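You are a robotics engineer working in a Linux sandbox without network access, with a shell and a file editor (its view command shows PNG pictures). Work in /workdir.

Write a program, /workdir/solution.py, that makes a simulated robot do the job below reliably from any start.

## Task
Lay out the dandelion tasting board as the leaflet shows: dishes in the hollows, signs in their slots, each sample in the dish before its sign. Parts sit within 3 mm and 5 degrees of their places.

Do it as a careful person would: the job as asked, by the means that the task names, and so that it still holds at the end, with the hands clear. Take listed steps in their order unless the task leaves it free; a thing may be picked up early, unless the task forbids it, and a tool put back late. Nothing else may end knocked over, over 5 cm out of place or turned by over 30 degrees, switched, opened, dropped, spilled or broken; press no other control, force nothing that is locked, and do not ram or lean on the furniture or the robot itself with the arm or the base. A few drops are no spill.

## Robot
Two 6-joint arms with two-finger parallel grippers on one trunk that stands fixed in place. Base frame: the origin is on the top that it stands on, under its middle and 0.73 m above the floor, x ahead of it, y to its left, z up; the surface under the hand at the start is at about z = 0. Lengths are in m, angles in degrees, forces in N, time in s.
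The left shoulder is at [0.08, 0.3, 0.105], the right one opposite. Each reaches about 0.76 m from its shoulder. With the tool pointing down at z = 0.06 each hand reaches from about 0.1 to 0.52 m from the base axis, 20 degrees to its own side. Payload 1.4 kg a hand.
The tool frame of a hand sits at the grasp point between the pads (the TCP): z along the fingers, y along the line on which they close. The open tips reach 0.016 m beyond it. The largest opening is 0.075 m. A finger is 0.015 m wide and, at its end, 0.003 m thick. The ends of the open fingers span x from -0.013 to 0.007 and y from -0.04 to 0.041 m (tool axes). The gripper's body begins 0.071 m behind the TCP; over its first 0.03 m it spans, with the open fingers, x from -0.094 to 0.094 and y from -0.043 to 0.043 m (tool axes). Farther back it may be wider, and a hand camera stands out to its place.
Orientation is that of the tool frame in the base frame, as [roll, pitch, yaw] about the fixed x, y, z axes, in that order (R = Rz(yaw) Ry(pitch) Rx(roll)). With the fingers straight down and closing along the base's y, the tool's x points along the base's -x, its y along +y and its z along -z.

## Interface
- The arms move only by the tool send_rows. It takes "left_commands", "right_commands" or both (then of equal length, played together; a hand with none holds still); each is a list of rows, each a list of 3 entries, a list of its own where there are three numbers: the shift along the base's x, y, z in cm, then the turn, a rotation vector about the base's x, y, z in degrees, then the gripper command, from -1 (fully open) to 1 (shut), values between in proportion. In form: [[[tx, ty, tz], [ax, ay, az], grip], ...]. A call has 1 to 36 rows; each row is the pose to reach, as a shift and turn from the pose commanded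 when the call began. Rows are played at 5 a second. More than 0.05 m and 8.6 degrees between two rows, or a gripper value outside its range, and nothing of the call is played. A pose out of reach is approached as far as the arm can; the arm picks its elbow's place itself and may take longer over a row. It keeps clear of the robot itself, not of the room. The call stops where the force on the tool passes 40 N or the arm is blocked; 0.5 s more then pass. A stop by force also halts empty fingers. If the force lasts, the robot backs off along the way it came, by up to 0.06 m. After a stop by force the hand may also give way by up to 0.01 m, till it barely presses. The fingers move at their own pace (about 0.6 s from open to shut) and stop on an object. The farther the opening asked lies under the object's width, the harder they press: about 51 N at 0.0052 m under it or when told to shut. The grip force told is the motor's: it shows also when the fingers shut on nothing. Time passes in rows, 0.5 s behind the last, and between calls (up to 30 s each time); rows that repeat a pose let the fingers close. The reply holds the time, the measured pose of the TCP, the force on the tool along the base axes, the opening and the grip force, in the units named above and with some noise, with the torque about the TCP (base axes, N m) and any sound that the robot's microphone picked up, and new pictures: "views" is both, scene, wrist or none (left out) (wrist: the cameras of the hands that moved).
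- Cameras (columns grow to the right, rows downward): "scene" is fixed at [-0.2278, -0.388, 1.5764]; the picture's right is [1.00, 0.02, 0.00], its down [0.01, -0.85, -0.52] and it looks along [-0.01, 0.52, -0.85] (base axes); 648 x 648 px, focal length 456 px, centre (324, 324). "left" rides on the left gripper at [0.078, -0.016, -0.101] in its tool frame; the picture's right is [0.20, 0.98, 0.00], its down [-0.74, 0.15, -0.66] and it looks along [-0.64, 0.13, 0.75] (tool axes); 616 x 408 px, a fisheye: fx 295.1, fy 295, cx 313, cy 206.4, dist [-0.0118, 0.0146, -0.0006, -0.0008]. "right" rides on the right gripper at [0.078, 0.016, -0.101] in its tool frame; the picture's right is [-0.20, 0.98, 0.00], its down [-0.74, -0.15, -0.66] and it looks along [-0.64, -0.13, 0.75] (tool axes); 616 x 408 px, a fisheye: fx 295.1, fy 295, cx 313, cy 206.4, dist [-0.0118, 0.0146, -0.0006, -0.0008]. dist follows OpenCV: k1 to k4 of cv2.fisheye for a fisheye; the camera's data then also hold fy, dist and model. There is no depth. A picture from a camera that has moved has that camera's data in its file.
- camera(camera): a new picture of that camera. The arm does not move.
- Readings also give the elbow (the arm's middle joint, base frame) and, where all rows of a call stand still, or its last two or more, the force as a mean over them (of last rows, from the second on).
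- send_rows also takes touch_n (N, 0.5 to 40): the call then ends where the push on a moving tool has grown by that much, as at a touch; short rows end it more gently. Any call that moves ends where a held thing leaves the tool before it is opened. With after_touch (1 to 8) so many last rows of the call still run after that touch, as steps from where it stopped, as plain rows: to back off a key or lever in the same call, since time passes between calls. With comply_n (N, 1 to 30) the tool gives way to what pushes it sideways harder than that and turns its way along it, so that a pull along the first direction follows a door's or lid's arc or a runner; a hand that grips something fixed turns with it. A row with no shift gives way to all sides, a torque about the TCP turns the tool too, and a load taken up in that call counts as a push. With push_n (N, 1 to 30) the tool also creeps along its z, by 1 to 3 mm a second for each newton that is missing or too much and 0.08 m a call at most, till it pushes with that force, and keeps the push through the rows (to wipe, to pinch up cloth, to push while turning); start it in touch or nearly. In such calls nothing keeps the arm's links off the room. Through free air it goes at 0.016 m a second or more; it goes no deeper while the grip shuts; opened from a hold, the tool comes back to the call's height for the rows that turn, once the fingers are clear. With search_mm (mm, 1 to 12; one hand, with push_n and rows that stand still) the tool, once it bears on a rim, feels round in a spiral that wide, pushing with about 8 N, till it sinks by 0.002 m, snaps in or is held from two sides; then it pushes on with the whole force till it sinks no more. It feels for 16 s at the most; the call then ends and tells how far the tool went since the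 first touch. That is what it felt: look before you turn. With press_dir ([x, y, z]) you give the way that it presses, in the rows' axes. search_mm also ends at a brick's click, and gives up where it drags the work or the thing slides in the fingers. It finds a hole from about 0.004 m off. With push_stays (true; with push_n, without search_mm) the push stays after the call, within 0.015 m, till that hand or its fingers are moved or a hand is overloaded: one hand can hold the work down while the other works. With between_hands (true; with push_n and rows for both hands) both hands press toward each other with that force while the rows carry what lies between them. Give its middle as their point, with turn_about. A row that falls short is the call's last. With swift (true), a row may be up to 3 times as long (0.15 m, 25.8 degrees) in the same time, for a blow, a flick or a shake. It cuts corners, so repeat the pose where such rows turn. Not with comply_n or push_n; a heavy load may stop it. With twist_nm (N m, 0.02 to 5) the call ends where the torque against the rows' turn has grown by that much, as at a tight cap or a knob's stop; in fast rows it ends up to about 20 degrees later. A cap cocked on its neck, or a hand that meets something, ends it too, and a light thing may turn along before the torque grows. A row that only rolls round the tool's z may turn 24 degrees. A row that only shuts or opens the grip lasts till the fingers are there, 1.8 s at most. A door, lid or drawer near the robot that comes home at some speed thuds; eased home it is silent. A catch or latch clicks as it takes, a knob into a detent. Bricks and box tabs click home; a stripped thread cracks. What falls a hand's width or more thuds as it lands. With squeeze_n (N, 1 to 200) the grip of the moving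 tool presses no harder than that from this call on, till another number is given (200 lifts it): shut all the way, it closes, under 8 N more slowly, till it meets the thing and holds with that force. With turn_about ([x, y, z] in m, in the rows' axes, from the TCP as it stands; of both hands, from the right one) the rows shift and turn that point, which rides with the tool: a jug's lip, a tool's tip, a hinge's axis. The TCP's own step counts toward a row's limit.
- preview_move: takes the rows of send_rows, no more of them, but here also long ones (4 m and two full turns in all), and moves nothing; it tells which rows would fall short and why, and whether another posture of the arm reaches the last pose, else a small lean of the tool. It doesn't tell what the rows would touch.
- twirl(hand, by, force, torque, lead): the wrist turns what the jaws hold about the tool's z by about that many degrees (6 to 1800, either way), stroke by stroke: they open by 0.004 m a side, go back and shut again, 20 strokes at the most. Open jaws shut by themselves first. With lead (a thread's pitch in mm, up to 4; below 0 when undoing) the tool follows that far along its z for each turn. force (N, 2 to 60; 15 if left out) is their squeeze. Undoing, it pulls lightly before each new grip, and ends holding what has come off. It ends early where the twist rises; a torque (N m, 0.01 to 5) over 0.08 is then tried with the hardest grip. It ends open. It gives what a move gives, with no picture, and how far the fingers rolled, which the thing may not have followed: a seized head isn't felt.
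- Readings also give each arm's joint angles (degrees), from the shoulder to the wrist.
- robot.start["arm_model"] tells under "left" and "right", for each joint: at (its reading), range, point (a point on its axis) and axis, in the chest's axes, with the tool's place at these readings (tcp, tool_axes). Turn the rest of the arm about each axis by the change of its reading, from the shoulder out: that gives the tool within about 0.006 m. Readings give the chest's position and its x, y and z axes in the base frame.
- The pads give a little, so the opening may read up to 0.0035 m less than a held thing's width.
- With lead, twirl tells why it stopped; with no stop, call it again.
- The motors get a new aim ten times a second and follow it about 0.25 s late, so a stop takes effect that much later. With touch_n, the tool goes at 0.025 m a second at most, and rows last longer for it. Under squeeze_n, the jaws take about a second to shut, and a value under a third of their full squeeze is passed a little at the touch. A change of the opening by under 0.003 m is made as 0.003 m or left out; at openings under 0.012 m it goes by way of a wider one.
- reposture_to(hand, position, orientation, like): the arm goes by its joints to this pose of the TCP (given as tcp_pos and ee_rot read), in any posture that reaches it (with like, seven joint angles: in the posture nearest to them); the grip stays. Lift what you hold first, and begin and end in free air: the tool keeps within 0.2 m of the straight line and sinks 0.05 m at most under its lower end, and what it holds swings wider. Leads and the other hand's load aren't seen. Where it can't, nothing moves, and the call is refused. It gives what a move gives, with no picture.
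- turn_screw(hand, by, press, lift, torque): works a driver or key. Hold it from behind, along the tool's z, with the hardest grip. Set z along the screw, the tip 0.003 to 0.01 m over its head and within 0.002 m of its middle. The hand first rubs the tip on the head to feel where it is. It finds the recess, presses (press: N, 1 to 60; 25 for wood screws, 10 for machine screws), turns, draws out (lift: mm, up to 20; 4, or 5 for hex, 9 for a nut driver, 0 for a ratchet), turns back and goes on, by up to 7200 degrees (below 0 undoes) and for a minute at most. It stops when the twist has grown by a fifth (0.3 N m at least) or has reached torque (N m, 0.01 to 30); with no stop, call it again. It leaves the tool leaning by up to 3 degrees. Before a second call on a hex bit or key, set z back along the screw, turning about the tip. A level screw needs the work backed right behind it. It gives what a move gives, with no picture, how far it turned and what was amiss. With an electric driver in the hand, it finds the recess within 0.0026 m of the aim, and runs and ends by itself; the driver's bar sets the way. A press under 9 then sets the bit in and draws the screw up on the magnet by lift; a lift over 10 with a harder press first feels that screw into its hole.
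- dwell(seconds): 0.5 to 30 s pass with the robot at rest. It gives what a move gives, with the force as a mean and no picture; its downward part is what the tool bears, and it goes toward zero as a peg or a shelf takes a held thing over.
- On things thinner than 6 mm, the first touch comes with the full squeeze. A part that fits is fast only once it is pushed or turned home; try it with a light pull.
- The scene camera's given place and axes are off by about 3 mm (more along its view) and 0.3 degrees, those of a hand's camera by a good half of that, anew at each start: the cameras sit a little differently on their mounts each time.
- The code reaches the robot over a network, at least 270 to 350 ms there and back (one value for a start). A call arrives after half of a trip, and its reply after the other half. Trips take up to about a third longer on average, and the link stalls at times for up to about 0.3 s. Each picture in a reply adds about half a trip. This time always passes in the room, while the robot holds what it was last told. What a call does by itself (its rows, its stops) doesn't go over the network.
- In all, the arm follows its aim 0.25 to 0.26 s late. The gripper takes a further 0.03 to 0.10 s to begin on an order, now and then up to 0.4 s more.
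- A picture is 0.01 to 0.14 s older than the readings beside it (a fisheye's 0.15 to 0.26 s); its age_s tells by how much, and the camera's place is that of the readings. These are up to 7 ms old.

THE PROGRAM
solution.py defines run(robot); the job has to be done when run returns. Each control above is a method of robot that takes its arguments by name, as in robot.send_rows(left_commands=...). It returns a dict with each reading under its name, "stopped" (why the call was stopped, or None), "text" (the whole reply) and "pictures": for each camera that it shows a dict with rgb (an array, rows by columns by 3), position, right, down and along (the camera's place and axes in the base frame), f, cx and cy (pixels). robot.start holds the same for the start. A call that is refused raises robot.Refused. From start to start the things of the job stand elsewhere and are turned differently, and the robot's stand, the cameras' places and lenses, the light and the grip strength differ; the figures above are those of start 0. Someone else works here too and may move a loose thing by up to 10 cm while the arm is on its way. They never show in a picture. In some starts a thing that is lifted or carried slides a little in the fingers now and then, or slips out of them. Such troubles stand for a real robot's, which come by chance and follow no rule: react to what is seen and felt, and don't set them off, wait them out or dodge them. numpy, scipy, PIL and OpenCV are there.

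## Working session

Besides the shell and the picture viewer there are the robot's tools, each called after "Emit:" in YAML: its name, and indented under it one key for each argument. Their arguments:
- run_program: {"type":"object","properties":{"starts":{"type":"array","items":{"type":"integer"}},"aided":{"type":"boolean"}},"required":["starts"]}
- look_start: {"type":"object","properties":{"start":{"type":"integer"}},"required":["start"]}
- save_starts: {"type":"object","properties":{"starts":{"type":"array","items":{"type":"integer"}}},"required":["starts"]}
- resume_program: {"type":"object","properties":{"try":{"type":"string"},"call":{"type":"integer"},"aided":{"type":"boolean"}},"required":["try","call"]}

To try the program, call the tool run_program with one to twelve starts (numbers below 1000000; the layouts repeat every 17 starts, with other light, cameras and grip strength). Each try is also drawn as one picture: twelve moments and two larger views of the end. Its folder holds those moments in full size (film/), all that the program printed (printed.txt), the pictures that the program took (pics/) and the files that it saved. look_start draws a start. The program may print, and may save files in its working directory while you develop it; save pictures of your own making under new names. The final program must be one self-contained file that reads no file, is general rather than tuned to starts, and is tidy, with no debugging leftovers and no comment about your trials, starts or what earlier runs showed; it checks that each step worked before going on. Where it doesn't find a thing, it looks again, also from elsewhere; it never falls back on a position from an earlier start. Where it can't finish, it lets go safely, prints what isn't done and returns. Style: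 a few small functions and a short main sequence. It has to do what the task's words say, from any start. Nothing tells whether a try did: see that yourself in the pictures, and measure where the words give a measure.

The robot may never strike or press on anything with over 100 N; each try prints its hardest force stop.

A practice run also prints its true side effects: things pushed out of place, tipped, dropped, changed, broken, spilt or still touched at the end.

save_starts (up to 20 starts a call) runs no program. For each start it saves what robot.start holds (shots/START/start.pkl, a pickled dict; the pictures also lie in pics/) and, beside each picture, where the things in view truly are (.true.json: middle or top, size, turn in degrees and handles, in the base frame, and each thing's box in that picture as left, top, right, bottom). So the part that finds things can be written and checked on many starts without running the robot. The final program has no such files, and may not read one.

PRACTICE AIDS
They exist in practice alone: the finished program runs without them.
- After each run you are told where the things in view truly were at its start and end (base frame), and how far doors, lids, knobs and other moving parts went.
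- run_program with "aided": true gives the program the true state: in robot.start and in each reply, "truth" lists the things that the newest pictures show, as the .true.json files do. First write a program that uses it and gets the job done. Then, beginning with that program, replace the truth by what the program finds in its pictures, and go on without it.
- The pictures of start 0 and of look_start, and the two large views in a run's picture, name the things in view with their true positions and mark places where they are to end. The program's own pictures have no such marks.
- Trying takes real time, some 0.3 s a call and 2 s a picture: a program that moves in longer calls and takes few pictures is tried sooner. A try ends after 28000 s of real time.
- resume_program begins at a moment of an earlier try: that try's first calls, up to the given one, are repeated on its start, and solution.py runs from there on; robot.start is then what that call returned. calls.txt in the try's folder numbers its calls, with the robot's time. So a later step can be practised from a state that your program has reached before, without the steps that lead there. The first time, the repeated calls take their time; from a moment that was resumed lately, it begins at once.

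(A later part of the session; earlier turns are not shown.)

View /workdir/dev/all_left0.png

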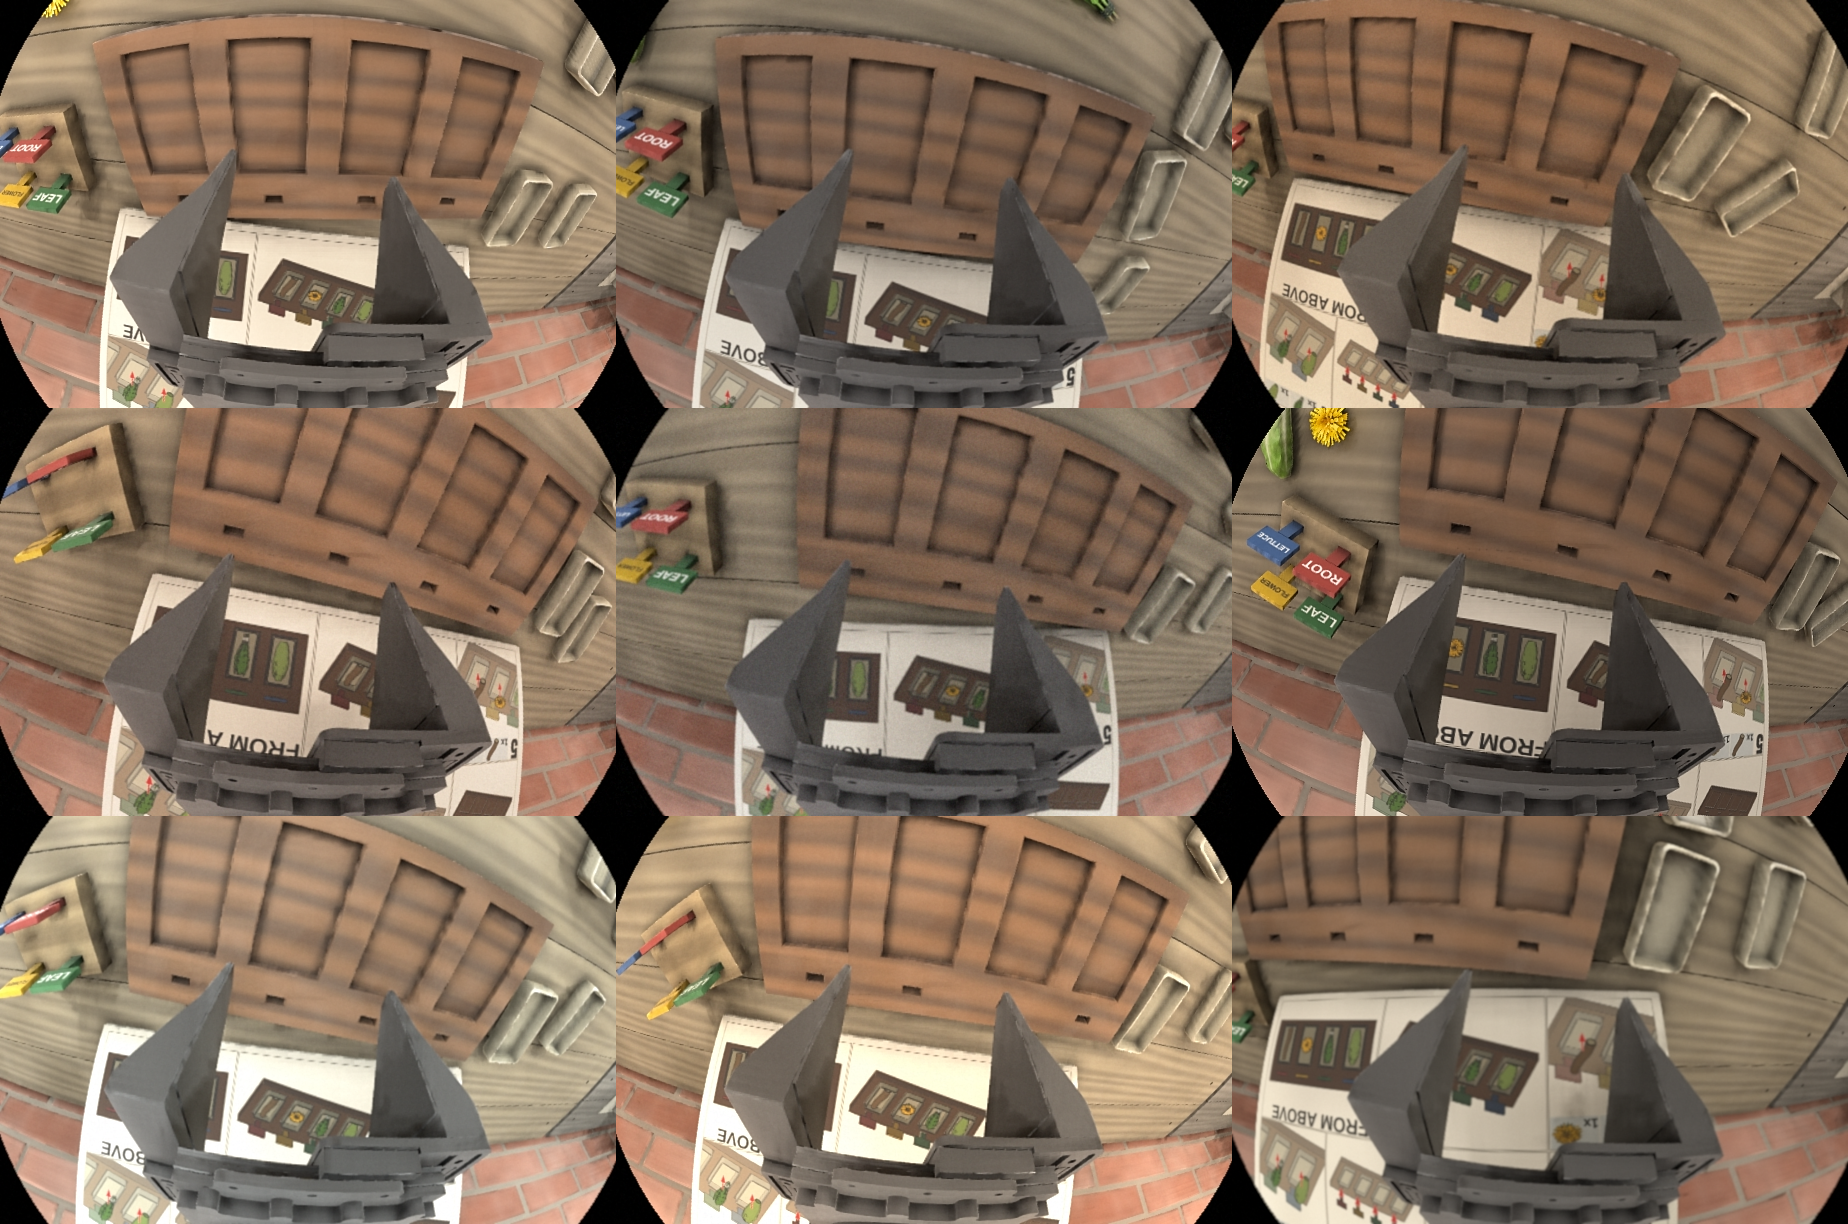

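View /workdir/dev/all_left1.png

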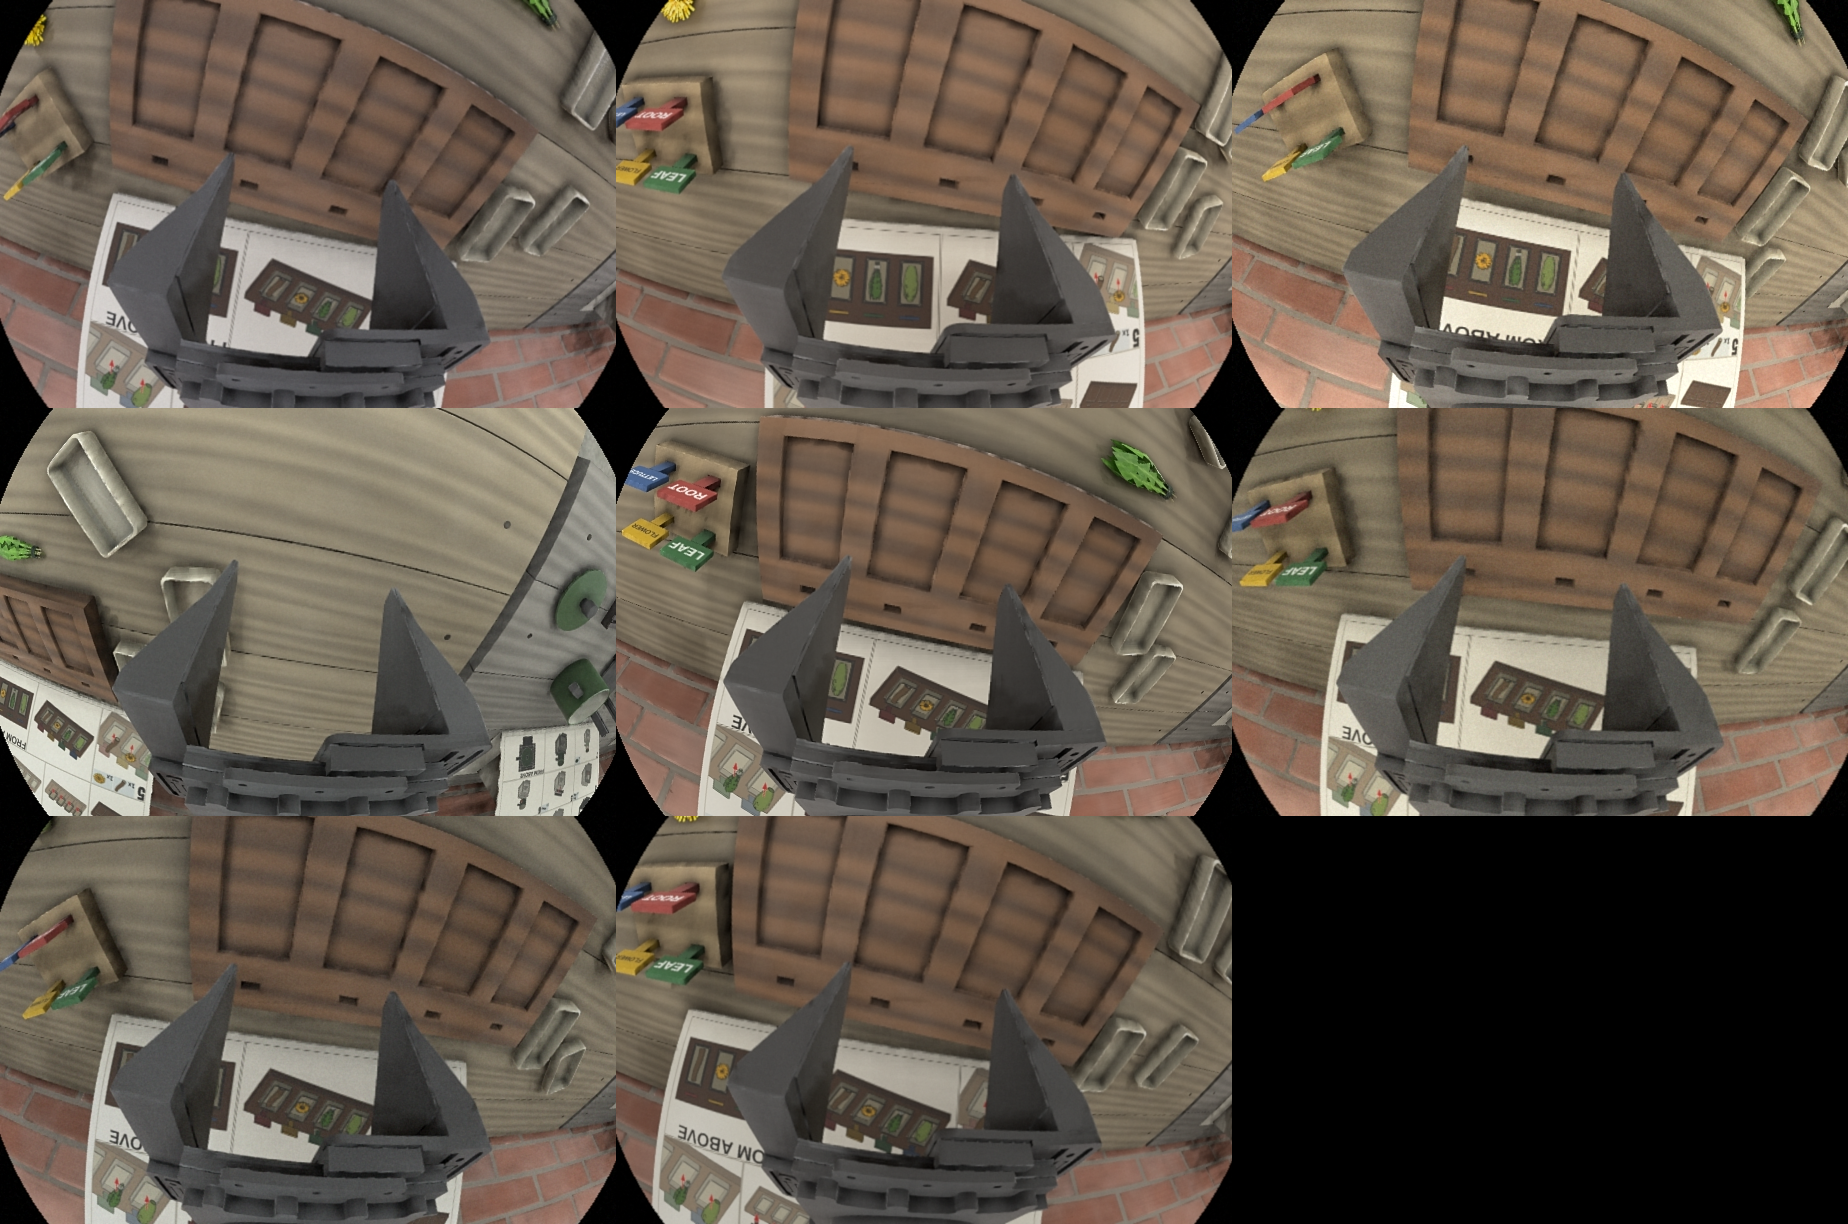

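View /workdir/dev/all_scene0.png

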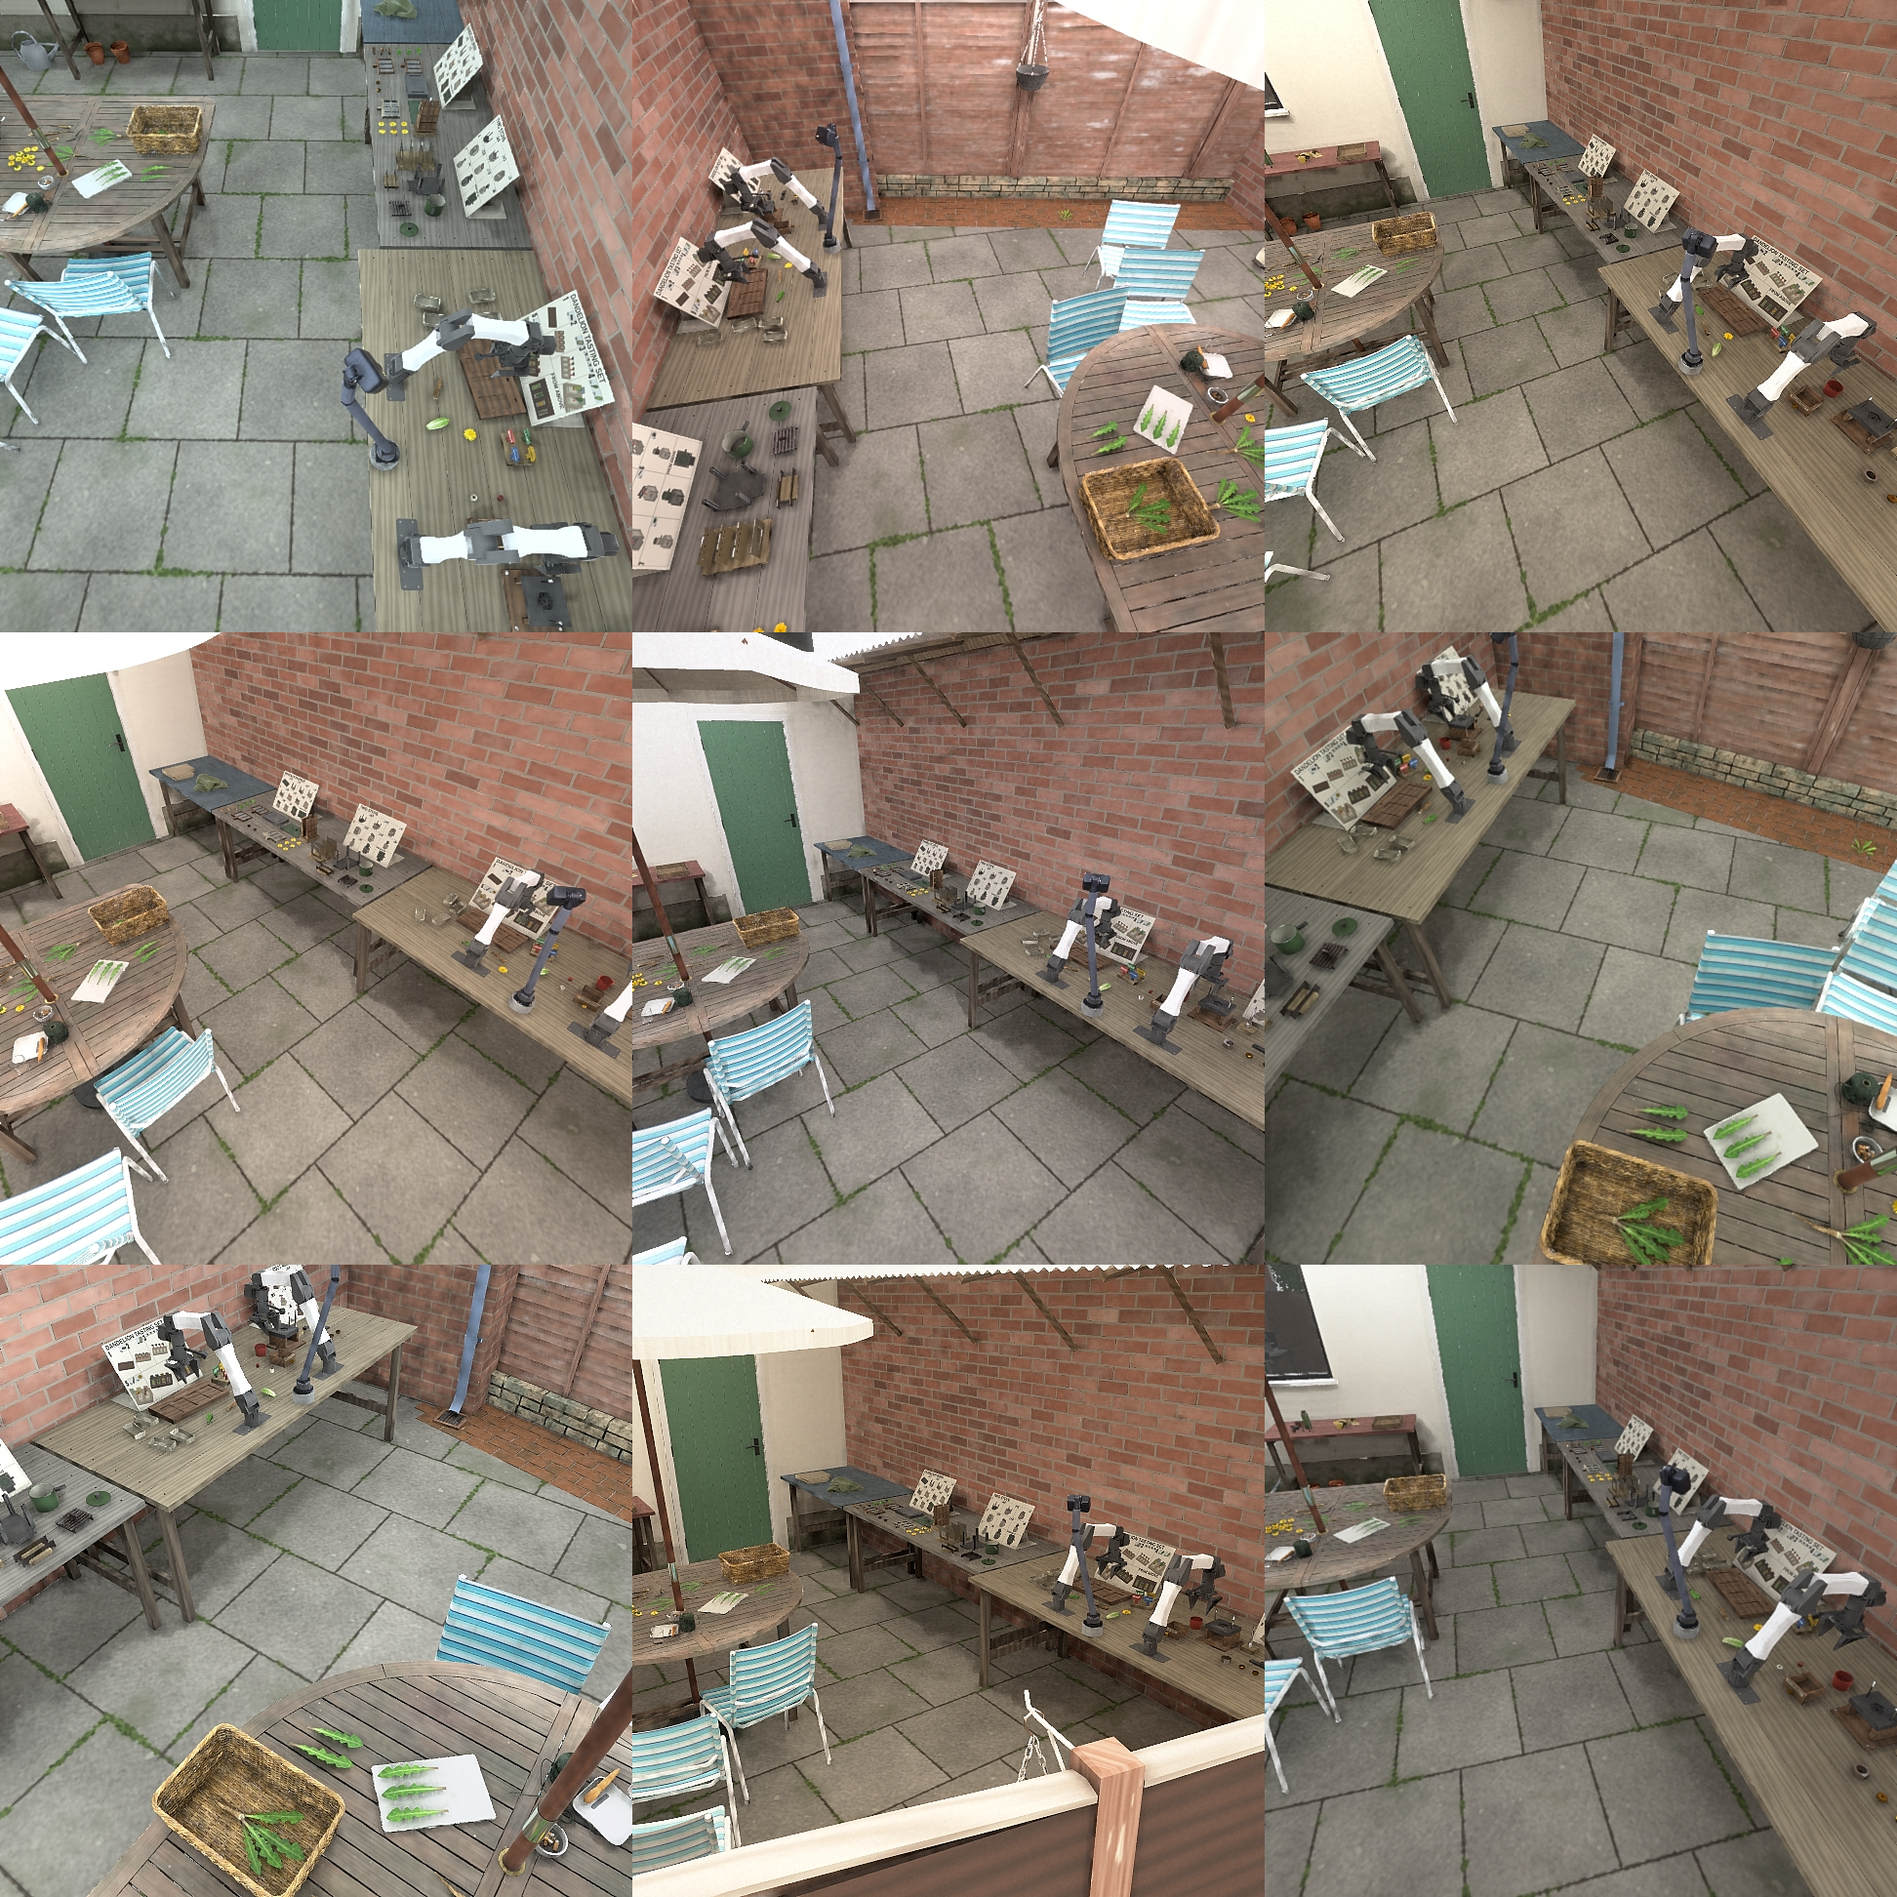

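```bash
cd /workdir && grep -ho '{"name": "tasting leaflet"[^}]*}' shots/*/pics/*.true.json | sort | uniq | head -20; python3 - <<'E'
import json,glob
names={}
for f in glob.glob('shots/*/pics/*.true.json'):
    for t in json.load(open(f))['things']:
        names.setdefault(t['name'],t)
for n,t in names.items(): print(t)
E
cat > solution.py <<'E'
import numpy as np, pickle
from scipy.spatial.transform import Rotation as Rot

def pose(r):
    return np.array(r['left_tcp_pos']), Rot.from_euler('xyz', r['left_ee_rot'], degrees=True)

def go(robot, r, p, R, grip=-1, views='wrist'):
    p0, R0 = pose(r)
    d = np.array(p) - p0
    w = (R * R0.inv()).as_rotvec(degrees=True)
    n = int(max(np.linalg.norm(d) / 0.025, np.linalg.norm(w) / 6, 1)) + 1
    rows = [[list(d * 100 * k / n), list(w * k / n), grip] for k in range(1, n + 1)]
    rows += [rows[-1]] * 2
    r = robot.send_rows(left_commands=rows, views=views)
    print('want', p, R.as_euler('xyz', degrees=True).round(1))
    print(r['text'])
    return r

def tool(yaw=0, pitch=0):
    return Rot.from_euler('z', yaw, degrees=True) * Rot.from_euler('y', -pitch, degrees=True) * Rot.from_euler('xyz', [180, 0, 180], degrees=True)

def run(robot):
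    r = robot.start
    print(dir(robot))
    print(r.get('truth'))
    for p, yaw, pitch in [((0.36, 0.31, 0.22), 0, 0), ((0.42, 0.31, 0.22), 0, 30), ((0.47, 0.31, 0.2), 0, 50), ((0.52, 0.22, 0.2), 0, 45), ((0.52, 0.32, 0.2), 0, 45), ((0.52, 0.42, 0.2), 0, 45),
                          ((0.50, 0.42, 0.13), 0, 35), ((0.50, 0.32, 0.13), 0, 35), ((0.50, 0.22, 0.13), 0, 35),
                          ((0.36, 0.31, 0.25), 0, 0), ((0.28, 0.31, 0.25), 0, -20), ((0.28, 0.15, 0.22), -30, -20), ((0.28, 0.5, 0.22), 30, -20)]:
        r = go(robot, r, p, tool(yaw, pitch))
    print(r.get('truth'))
    print(r.keys())
E
```

```text
{"name": "tasting leaflet", "centre": [0.564, 0.215, 0.133], "size": [0.42, 0.193, 0.265], "yaw": -86.0, "tilt": 0, "foot_top_z": [0.0, 0.265], "box": [-23, 174, 492, 507]}
{"name": "tasting leaflet", "centre": [0.564, 0.215, 0.133], "size": [0.42, 0.193, 0.265], "yaw": -86.0, "tilt": 0, "foot_top_z": [0.0, 0.265], "box": [480, 260, 587, 350]}
{"name": "tasting leaflet", "centre": [0.564, 0.215, 0.133], "size": [0.42, 0.193, 0.265], "yaw": -86.0, "tilt": 0, "foot_top_z": [0.0, 0.265], "box": [540, 107, 645, 347]}
{"name": "tasting leaflet", "centre": [0.577, 0.383, 0.133], "size": [0.42, 0.193, 0.265], "yaw": -90.0, "tilt": 0, "foot_top_z": [0.0, 0.265], "box": [27, 95, 135, 203]}
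{"name": "tasting leaflet", "centre": [0.577, 0.383, 0.133], "size": [0.42, 0.193, 0.265], "yaw": -90.0, "tilt": 0, "foot_top_z": [0.0, 0.265], "box": [60, 175, 577, 476]}
{"name": "tasting leaflet", "centre": [0.577, 0.383, 0.133], "size": [0.42, 0.193, 0.265], "yaw": -90.0, "tilt": 0, "foot_top_z": [0.0, 0.265], "box": [620, 172, 649, 234]}
{"name": "tasting leaflet", "centre": [0.578, 0.371, 0.133], "size": [0.42, 0.193, 0.265], "yaw": -91.0, "tilt": 0, "foot_top_z": [0.0, 0.265], "box": [31, 172, 566, 493]}
{"name": "tasting leaflet", "centre": [0.578, 0.371, 0.133], "size": [0.42, 0.193, 0.265], "yaw": -91.0, "tilt": 0, "foot_top_z": [0.0, 0.265], "box": [481, 230, 575, 315]}
{"name": "tasting leaflet", "centre": [0.578, 0.371, 0.133], "size": [0.42, 0.193, 0.265], "yaw": -91.0, "tilt": 0, "foot_top_z": [0.0, 0.265], "box": [602, 136, 649, 245]}
{"name": "tasting leaflet", "centre": [0.613, 0.335, 0.133], "size": [0.42, 0.193, 0.265], "yaw": -86.0, "tilt": 0, "foot_top_z": [0.0, 0.265], "box": [453, 282, 536, 341]}
{"name": "tasting leaflet", "centre": [0.613, 0.335, 0.133], "size": [0.42, 0.193, 0.265], "yaw": -86.0, "tilt": 0, "foot_top_z": [0.0, 0.265], "box": [576, 154, 648, 295]}
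{"name": "tasting leaflet", "centre": [0.613, 0.335, 0.133], "size": [0.42, 0.193, 0.265], "yaw": -86.0, "tilt": 0, "foot_top_z": [0.0, 0.265], "box": [66, 209, 548, 476]}
{"name": "tasting leaflet", "centre": [0.626, 0.272, 0.133], "size": [0.42, 0.193, 0.265], "yaw": -89.0, "tilt": 0, "foot_top_z": [0.0, 0.265], "box": [-23, 189, 457, 520]}
{"name": "tasting leaflet", "centre": [0.626, 0.272, 0.133], "size": [0.42, 0.193, 0.265], "yaw": -89.0, "tilt": 0, "foot_top_z": [0.0, 0.265], "box": [535, 152, 648, 371]}
{"name": "tasting leaflet", "centre": [0.626, 0.272, 0.133], "size": [0.42, 0.193, 0.265], "yaw": -89.0, "tilt": 0, "foot_top_z": [0.0, 0.265], "box": [62, 203, 148, 270]}
{"name": "tasting leaflet", "centre": [0.631, 0.294, 0.133], "size": [0.42, 0.193, 0.265], "yaw": -89.0, "tilt": 0, "foot_top_z": [0.0, 0.265], "box": [36, 205, 497, 483]}
{"name": "tasting leaflet", "centre": [0.631, 0.294, 0.133], "size": [0.42, 0.193, 0.265], "yaw": -89.0, "tilt": 0, "foot_top_z": [0.0, 0.265], "box": [44, 173, 135, 248]}
{"name": "tasting leaflet", "centre": [0.631, 0.294, 0.133], "size": [0.42, 0.193, 0.265], "yaw": -89.0, "tilt": 0, "foot_top_z": [0.0, 0.265], "box": [569, 149, 648, 305]}
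{'name': 'tasting board', 'centre': [0.362, 0.366, 0.013], 'size': [0.34, 0.17, 0.026], 'yaw': -94.0, 'tilt': 0, 'foot_top_z': [0.0, 0.026], 'box': [467, 282, 541, 330]}
{'name': 'tasting dish', 'centre': [0.232, 0.602, 0.011], 'size': [0.052, 0.104, 0.022], 'yaw': -96.0, 'tilt': 0, 'foot_top_z': [0.0, 0.022], 'box': [442, 287, 462, 301]}
{'name': 'lettuce sign', 'centre': [0.383, 0.054, 0.038], 'size': [0.046, 0.006, 0.064], 'yaw': -74.0, 'tilt': 0, 'foot_top_z': [0.006, 0.07], 'box': [562, 325, 571, 334]}
{'name': 'lettuce heart', 'centre': [0.261, 0.032, 0.014], 'size': [0.084, 0.036, 0.028], 'yaw': -35.0, 'tilt': 0, 'foot_top_z': [0.0, 0.028], 'box': [554, 344, 563, 351]}
{'name': 'leaf sign', 'centre': [0.42, 0.127, 0.038], 'size': [0.046, 0.006, 0.064], 'yaw': -74.0, 'tilt': 0, 'foot_top_z': [0.006, 0.07], 'box': [549, 313, 558, 321]}
{'name': 'dandelion leaf sprig', 'centre': [0.177, 0.386, 0.01], 'size': [0.089, 0.032, 0.02], 'yaw': -57.0, 'tilt': 0, 'foot_top_z': [0.0, 0.02]}
{'name': 'flower sign', 'centre': [0.436, 0.069, 0.038], 'size': [0.046, 0.006, 0.064], 'yaw': -74.0, 'tilt': 0, 'foot_top_z': [0.006, 0.07], 'box': [565, 319, 573, 325]}
{'name': 'dandelion bloom', 'centre': [0.134, 0.165, 0.009], 'size': [0.04, 0.04, 0.019], 'yaw': -86.0, 'tilt': 0, 'foot_top_z': [0.0, 0.019], 'box': [511, 342, 520, 349]}
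{'name': 'root sign', 'centre': [0.366, 0.111, 0.038], 'size': [0.046, 0.006, 0.064], 'yaw': -74.0, 'tilt': 0, 'foot_top_z': [0.006, 0.07], 'box': [546, 319, 556, 329]}
{'name': 'root stick', 'centre': [0.201, 0.227, 0.01], 'size': [0.086, 0.023, 0.02], 'yaw': 82.0, 'tilt': 0, 'foot_top_z': [0.0, 0.02], 'box': [503, 327, 519, 339]}
{'name': 'mill hopper', 'centre': [0.402, -0.205, 0.023], 'size': [0.06, 0.058, 0.046], 'yaw': -90.0, 'tilt': 0, 'foot_top_z': [0.0, 0.046], 'box': [610, 352, 629, 367]}
{'name': 'tasting leaflet', 'centre': [0.578, 0.371, 0.133], 'size': [0.42, 0.193, 0.265], 'yaw': -91.0, 'tilt': 0, 'foot_top_z': [0.0, 0.265], 'box': [481, 230, 575, 315]}
{'name': 'grounds drawer', 'centre': [0.248, -0.196, 0.024], 'size': [0.1, 0.118, 0.048], 'yaw': -86.0, 'tilt': 0, 'foot_top_z': [0.0, 0.048], 'box': [587, 361, 619, 390]}
{'name': 'spindle cap', 'centre': [0.327, -0.285, 0.009], 'size': [0.018, 0.018, 0.017], 'yaw': -90.0, 'tilt': 0, 'foot_top_z': [0.0, 0.017], 'box': [546, 406, 552, 413]}
{'name': 'spacer collar', 'centre': [0.287, -0.135, 0.008], 'size': [0.02, 0.02, 0.016], 'yaw': -90.0, 'tilt': 0, 'foot_top_z': [0.0, 0.016]}
{'name': 'burr spindle', 'centre': [0.447, -0.505, 0.073], 'size': [0.025, 0.025, 0.121], 'yaw': -90.0, 'tilt': 0, 'foot_top_z': [0.012, 0.133]}
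```

Emit:
run_program:
  starts: [1]
  aided: true

```text
start 1: the program ran to its end; ended at 27 s after 13 calls; force stops 0; side effects: none; picture: runs/003_start1/film.png
truly, at the start (base frame, m): tasting board middle [0.428, 0.309, 0.013], turned -86.0 degrees; tasting dish middle [0.284, 0.55, 0.011], turned -91.0 degrees; lettuce sign middle [0.419, 0.025, 0.038], turned -99.0 degrees; lettuce heart middle [0.334, 0.024, 0.014], turned -19.0 degrees; tasting dish middle [0.253, 0.646, 0.011], turned -94.0 degrees; leaf sign middle [0.484, 0.076, 0.038], turned -99.0 degrees; dandelion leaf sprig middle [0.263, 0.37, 0.01], turned -108.0 degrees; tasting dish middle [0.409, 0.545, 0.011], turned -71.0 degrees; flower sign middle [0.475, 0.017, 0.038], turned -99.0 degrees; dandelion bloom middle [0.24, 0.121, 0.009], turned -116.0 degrees; tasting dish middle [0.551, 0.603, 0.011], turned -85.0 degrees; root sign middle [0.428, 0.085, 0.038], turned -99.0 degrees; root stick middle [0.281, 0.207, 0.01], turned 95.0 degrees; mill hopper middle [0.452, -0.255, 0.023], turned -90.0 degrees; grounds drawer middle [0.298, -0.246, 0.024], turned -86.0 degrees; spindle cap middle [0.377, -0.135, 0.009], turned -90.0 degrees
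truly, at the end (base frame, m): tasting board middle [0.428, 0.309, 0.013], turned -86.0 degrees; tasting dish middle [0.284, 0.55, 0.011], turned -91.0 degrees; lettuce sign middle [0.419, 0.025, 0.038], turned -99.0 degrees; lettuce heart middle [0.334, 0.024, 0.014], turned -19.0 degrees; tasting dish middle [0.253, 0.646, 0.011], turned -94.0 degrees; leaf sign middle [0.484, 0.076, 0.038], turned -99.0 degrees; dandelion leaf sprig middle [0.263, 0.37, 0.01], turned -108.0 degrees; tasting dish middle [0.409, 0.545, 0.011], turned -71.0 degrees; flower sign middle [0.475, 0.017, 0.038], turned -99.0 degrees; tasting dish middle [0.551, 0.603, 0.011], turned -85.0 degrees; root sign middle [0.428, 0.085, 0.038], turned -99.0 degrees; root stick middle [0.281, 0.207, 0.01], turned 95.0 degrees; mill hopper middle [0.452, -0.255, 0.023], turned -90.0 degrees; grounds drawer middle [0.298, -0.246, 0.024], turned -86.0 degrees; spindle cap middle [0.377, -0.135, 0.009], turned -90.0 degrees; spacer collar middle [0.287, -0.135, 0.008], turned -90.0 degrees
 0.022]}, {'name': 'lettuce sign', 'centre': [0.419, 0.025, 0.038], 'size': [0.046, 0.006, 0.064], 'yaw': -99.0, 'tilt': 0, 'foot_top_z': [0.006, 0.07]}, {'name': 'lettuce heart', 'centre': [0.334, 0.024, 0.014], 'size': [0.084, 0.036, 0.028], 'yaw': -19.0, 'tilt': 0, 'foot_top_z': [0.0, 0.028]}, {'name': 'tasting dish', 'centre': [0.253, 0.646, 0.011], 'size': [0.052, 0.104, 0.022], 'yaw': -94.0, 'tilt': 0, 'foot_top_z': [0.0, 0.022]}, {'name': 'leaf sign', 'centre': [0.484, 0.076, 0.038], 'size': [0.046, 0.006, 0.064], 'yaw': -99.0, 'tilt': 0, 'foot_top_z': [0.006, 0.07]}, {'name': 'dandelion leaf sprig', 'centre': [0.263, 0.37, 0.01], 'size': [0.089, 0.032, 0.02], 'yaw': -108.0, 'tilt': 0, 'foot_top_z': [0.0, 0.02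]}, {'name': 'tasting dish', 'centre': [0.409, 0.545, 0.011], 'size': [0.052, 0.104, 0.022], 'yaw': -71.0, 'tilt': 0, 'foot_top_z': [0.0, 0.022]}, {'name': 'flower sign', 'centre': [0.475, 0.017, 0.038], 'size': [0.046, 0.006, 0.064], 'yaw': -99.0, 'tilt': 0, 'foot_top_z': [0.006, 0.07]}, {'name': 'tasting dish', 'centre': [0.551, 0.603, 0.011], 'size': [0.052, 0.104, 0.022], 'yaw': -85.0, 'tilt': 0, 'foot_top_z': [0.0, 0.022]}, {'name': 'root sign', 'centre': [0.428, 0.085, 0.038], 'size': [0.046, 0.006, 0.064], 'yaw': -99.0, 'tilt': 0, 'foot_top_z': [0.006, 0.07]}, {'name': 'root stick', 'centre': [0.281, 0.207, 0.01], 'size': [0.086, 0.023, 0.02], 'yaw': 95.0, 'tilt': 0, 'foot_top_z': [0.0, 0.02]}, {'name': 'mill hopper', 'centre': [0.452, -0.255, 0.023], 'size': [0.06, 0.058, 0.046], 'yaw': -90.0, 'tilt': 0, 'foot_top_z': [0.0, 0.046]}, {'name': 'grounds drawer', 'centre': [0.298, -0.246, 0.024], 'size': [0.1, 0.118, 0.048], 'yaw': -86.0, 'tilt': 0, 'foot_top_z': [0.0, 0.048]}, {'name': 'spindle cap', 'centre': [0.377, -0.135, 0.009], 'size': [0.018, 0.018, 0.017], 'yaw': -90.0, 'tilt': 0, 'foot_top_z': [0.0, 0.017]}, {'name': 'spacer collar', 'centre': [0.287, -0.135, 0.008], 'size': [0.02, 0.02, 0.016], 'yaw': -90.0, 'tilt': 0, 'foot_top_z': [0.0, 0.016]}]
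dict_keys(['stopped', 'text', 't', 'left_tcp_pos', 'left_ee_rot', 'left_wrist_force', 'left_wrist_torque', 'left_opening', 'left_grip_force', 'left_joint angles', 'left_elbow', 'left hand out of reach, approached as far as the arm can', 'right_tcp_pos', 'right_ee_rot', 'right_wrist_force', 'right_wrist_torque', 'right_opening', 'right_grip_force', 'right_joint angles', 'right_elbow', "left joints allow a turn about the tool's z of", 'chest position', 'chest axes', 'truth', 'pictures'])
```

```bash
cd /workdir && ls runs/003_start1 runs/003_start1/* && cat runs/003_start1/calls.txt | cut -c1-200; cut -c1-250 runs/003_start1/printed.txt | grep -v "^right\|^chest" | head -150
```

```text
runs/003_start1/calls.txt
runs/003_start1/film.png
runs/003_start1/printed.txt
runs/003_start1/solution.py

runs/003_start1:
calls.txt
film
film.png
pics
printed.txt
solution.py

runs/003_start1/film:
00_0s.png
01_0s.png
02_6s.png
03_6s.png
04_13s.png
05_13s.png
06_20s.png
07_20s.png
08_26s.png
09_26s.png
10_27s.png
11_27s.png

runs/003_start1/pics:
000_left.json
000_left.png
000_right.json
000_right.png
000_scene.json
000_scene.png
001_left.json
001_left.png
002_left.json
002_left.png
003_left.json
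003_left.png
005_left.json
005_left.png
006_left.json
006_left.png
007_left.json
007_left.png
009_left.json
009_left.png
010_left.json
010_left.png
011_left.json
011_left.png
013_left.json
013_left.png
014_left.json
014_left.png
015_left.json
015_left.png
016_left.json
016_left.png
1 1.3 s send_rows
2 3.7 s send_rows
3 6.0 s send_rows
4 8.4 s send_rows
5 10.9 s send_rows
6 13.3 s send_rows
7 15.4 s send_rows
8 17.6 s send_rows
9 20.1 s send_rows
10 22.5 s send_rows
11 23.8 s send_rows
12 25.1 s send_rows
13 26.3 s send_rows
['Refused', '__class__', '__delattr__', '__dict__', '__dir__', '__doc__', '__eq__', '__firstlineno__', '__format__', '__ge__', '__getattr__', '__getattribute__', '__getstate__', '__gt__', '__hash__', '__init__', '__init_subclass__', '__le__', '__lt__
[{'name': 'tasting board', 'centre': [0.428, 0.309, 0.013], 'size': [0.34, 0.17, 0.026], 'yaw': -86.0, 'tilt': 0, 'foot_top_z': [0.0, 0.026]}, {'name': 'tasting dish', 'centre': [0.284, 0.55, 0.011], 'size': [0.052, 0.104, 0.022], 'yaw': -91.0, 'tilt
want (0.36, 0.31, 0.22) [180.   0. 180.]
t: 1.3
left_tcp_pos: [0.3916, 0.3025, 0.1552]
left_ee_rot: [-179.8, 2.1, -179.9]
left_wrist_force: [0.7, 0.1, -0.3]
left_wrist_torque: [0.0, -0.09, 0.04]
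left_opening: 0.075
left_grip_force: 0.0
left_joint angles: [-0.5, 22.0, 0.0, 71.0, 84.9, 89.8, -0.4]
left_elbow: [0.1792, 0.301, 0.35]
left hand out of reach, approached as far as the arm can: row 3 (row 3: joint 4 at its end (1 is at the shoulder); short by 0.014 m and 0.0 degrees)
left joints allow a turn about the tool's z of: [120.0, -120.0]
want (0.42, 0.31, 0.22) [180.  30. 180.]
t: 3.7
left_tcp_pos: [0.4087, 0.3097, 0.2262]
left_ee_rot: [179.9, 27.4, -180.0]
left_wrist_force: [0.2, -1.1, 0.8]
left_mean force: [1.06, -0.01, 1.48]
left_wrist_torque: [0.0, 0.02, 0.0]
left_opening: 0.075
left_grip_force: 0.2
left_joint angles: [-1.7, 4.9, 0.0, 77.5, 70.2, 89.3, -1.5]
left_elbow: [0.1032, 0.3009, 0.3679]
left joints allow a turn about the tool's z of: [120.0, -120.0]
want (0.47, 0.31, 0.2) [180.  50. 180.]
t: 6.0
left_tcp_pos: [0.4685, 0.3116, 0.1994]
left_ee_rot: [179.6, 50.1, 179.8]
left_wrist_force: [-0.1, -0.7, 0.7]
left_mean force: [1.34, -0.01, 0.72]
left_wrist_torque: [-0.04, 0.02, 0.0]
left_opening: 0.075
left_grip_force: 0.1
left_joint angles: [-2.0, -4.1, 0.0, 103.6, 30.4, 88.8, -1.4]
left_elbow: [0.0611, 0.3001, 0.3682]
left joints allow a turn about the tool's z of: [120.0, -120.0]
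want (0.52, 0.22, 0.2) [180.  45. 180.]
t: 8.4
left_tcp_pos: [0.5191, 0.2196, 0.2026]
left_ee_rot: [-179.7, 45.9, 179.8]
left_wrist_force: [-1.1, 0.7, -0.7]
left_mean force: [-0.95, 0.43, -0.93]
left_wrist_torque: [0.03, -0.02, 0.01]
left_opening: 0.075
left_grip_force: 0.0
left_joint angles: [12.1, 12.5, 0.0, 82.3, 39.9, 98.2, 8.3]
left_elbow: [0.135, 0.2842, 0.363]
left joints allow a turn about the tool's z of: [130.0, -110.0]
want (0.52, 0.32, 0.2) [180.  45. 180.]
t: 10.9
left_tcp_pos: [0.5207, 0.3198, 0.1968]
left_ee_rot: [179.8, 44.2, -179.5]
left_wrist_force: [-0.5, -0.6, -0.3]
left_mean force: [-0.43, -0.05, -0.9]
left_wrist_torque: [-0.01, 0.0, 0.02]
left_opening: 0.075
left_grip_force: 0.1
left_joint angles: [-2.9, 12.1, 0.0, 83.3, 40.3, 88.5, -1.7]
left_elbow: [0.135, 0.304, 0.3629]
left joints allow a turn about the tool's z of: [120.0, -120.0]
want (0.52, 0.42, 0.2) [180.  45. 180.]
t: 13.3
left_tcp_pos: [0.5175, 0.42, 0.2023]
left_ee_rot: [-180.0, 45.1, 179.6]
left_wrist_force: [0.9, -1.1, -0.9]
left_mean force: [-1.31, -0.68, -1.28]
left_wrist_torque: [0.02, -0.01, -0.02]
left_opening: 0.075
left_grip_force: 0.0
left_joint angles: [-18.0, 15.5, 0.0, 78.0, 42.9, 77.1, -13.2]
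left_elbow: [0.146, 0.328, 0.3589]
left joints allow a turn about the tool's z of: [100.0, -130.0]
want (0.5, 0.42, 0.13) [180.  35. 180.]
t: 15.4
left_tcp_pos: [0.5011, 0.4195, 0.1339]
left_ee_rot: [-179.8, 35.5, -179.7]
left_wrist_force: [0.1, -0.3, 0.8]
left_mean force: [0.52, 0.33, 0.36]
left_wrist_torque: [-0.01, 0.01, 0.03]
left_opening: 0.075
left_grip_force: 0.0
left_joint angles: [-17.5, 18.7, 0.0, 84.8, 42.2, 79.9, -14.1]
left_elbow: [0.1601, 0.331, 0.355]
left joints allow a turn about the tool's z of: [100.0, -130.0]
want (0.5, 0.32, 0.13) [180.  35. 180.]
t: 17.6
left_tcp_pos: [0.5011, 0.3217, 0.1229]
left_ee_rot: [-179.6, 34.3, 179.9]
left_wrist_force: [0.6, 0.8, 0.4]
left_mean force: [0.39, 0.06, 0.14]
left_wrist_torque: [0.01, 0.01, -0.02]
left_opening: 0.075
left_grip_force: 0.0
left_joint angles: [-3.4, 15.6, 0.0, 91.1, 39.1, 87.6, -2.9]
left_elbow: [0.151, 0.305, 0.3591]
left joints allow a turn about the tool's z of: [120.0, -120.0]
want (0.5, 0.22, 0.13) [180.  35. 180.]
t: 20.1
left_tcp_pos: [0.4996, 0.2204, 0.1325]
left_ee_rot: [179.7, 35.5, 179.8]
left_wrist_force: [0.1, 0.0, -1.3]
left_mean force: [-0.85, -0.04, -0.36]
left_wrist_torque: [0.01, -0.03, -0.05]
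left_opening: 0.075
left_grip_force: 0.0
left_joint angles: [12.0, 16.0, 0.0, 88.9, 40.3, 97.1, 9.6]
left_elbow: [0.151, 0.2811, 0.3591]
left joints allow a turn about the tool's z of: [130.0, -110.0]
want (0.36, 0.31, 0.25) [180.   0. 180.]
t: 22.5
left_tcp_pos: [0.4196, 0.2782, 0.2097]
left_ee_rot: [179.8, 14.8, -179.8]
left_wrist_force: [-0.5, -0.1, -0.6]
left_wrist_torque: [0.01, -0.03, 0.04]
left_opening: 0.075
left_grip_force: 0.1
left_joint angles: [3.6, 19.8, 0.0, 60.7, 84.7, 91.2, 3.7]
left_elbow: [0.169, 0.2929, 0.3531]
left hand out of reach, approached as far as the arm can: row 7 (row 7: joint 4 at its end (1 is at the shoulder); short by 0.025 m and 4.0 degrees)
left joints allow a turn about the tool's z of: [120.0, -120.0]
want (0.28, 0.31, 0.25) [180. -20. 180.]
t: 23.8
left_tcp_pos: [0.4186, 0.2784, 0.2084]
left_ee_rot: [179.7, 14.5, -179.8]
left_wrist_force: [0.1, -0.1, -0.8]
left_wrist_torque: [0.01, -0.09, 0.0]
left_opening: 0.075
left_grip_force: 0.0
left_joint angles: [3.6, 19.8, 0.0, 60.9, 84.8, 91.3, 3.7]
left_elbow: [0.169, 0.2929, 0.3531]
left hand out of reach, approached as far as the arm can: row 1 (row 1: joint 4 at its end (1 is at the shoulder); short by 0.025 m and 6.0 degrees)
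left joints allow a turn about the tool's z of: [120.0, -120.0]
want (0.28, 0.15, 0.22) [180. -20. 150.]
t: 25.1
left_tcp_pos: [0.4168, 0.277, 0.2062]
left_ee_rot: [179.7, 14.0, 179.9]
left_wrist_force: [1.0, -1.1, -0.3]
left_wrist_torque: [0.0, -0.07, 0.01]
left_opening: 0.075
left_grip_force: 0.1
left_joint angles: [3.8, 19.7, 0.0, 61.6, 84.8, 91.2, 3.6]
left_elbow: [0.1689, 0.293, 0.3539]
left hand out of reach, approached as far as the arm can: row 1 (row 1: joint 4 at its end (1 is at the shoulder); short by 0.021 m and 5.0 degrees)
left joints allow a turn about the tool's z of: [120.0, -120.0]
want (0.28, 0.5, 0.22) [ 180.  -20. -150.]
t: 26.3
left_tcp_pos: [0.4144, 0.2817, 0.2053]
left_ee_rot: [179.6, 13.5, -179.8]
```

View /workdir/runs/003_start1/film.png

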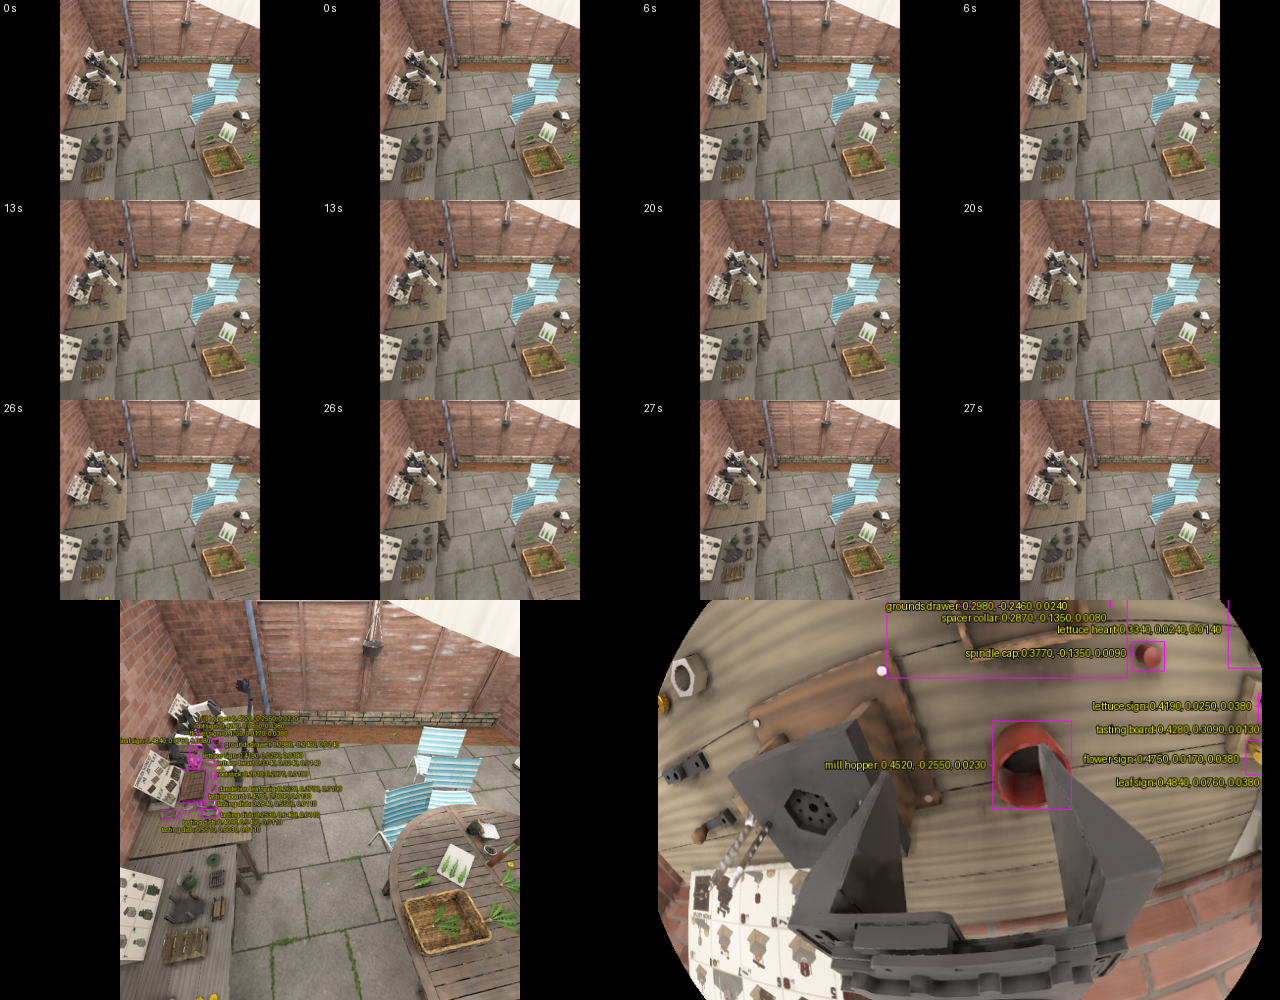

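```bash
cd /workdir && cat > dev/mont.py <<'E'
import sys, cv2, numpy as np, glob
def mont(files,out,cols=3,scale=1.0,rot=False,crop=None):
    ims=[]
    for f in files:
        im=cv2.imread(f) if isinstance(f,str) else f
        if crop: im=im[crop[1]:crop[3],crop[0]:crop[2]]
        if rot: im=im[::-1,::-1]
        im=cv2.resize(im,None,fx=scale,fy=scale,interpolation=cv2.INTER_CUBIC)
        if isinstance(f,str): cv2.putText(im,f.split('/')[-1][:-4],(3,12),0,0.45,(0,255,255),1)
        ims.append(im)
    while len(ims)%cols: ims.append(ims[0]*0)
    cv2.imwrite(out,np.vstack([np.hstack(ims[i:i+cols]) for i in range(0,len(ims),cols)]))
E
cd dev && python3 -c "
from mont import *
mont([f'../runs/003_start1/pics/{i:03d}_left.png' for i in (2,3,5,6,7,9,10,11,13)],'m.png',3,1.0,True)"
```

```text
(no output)
```

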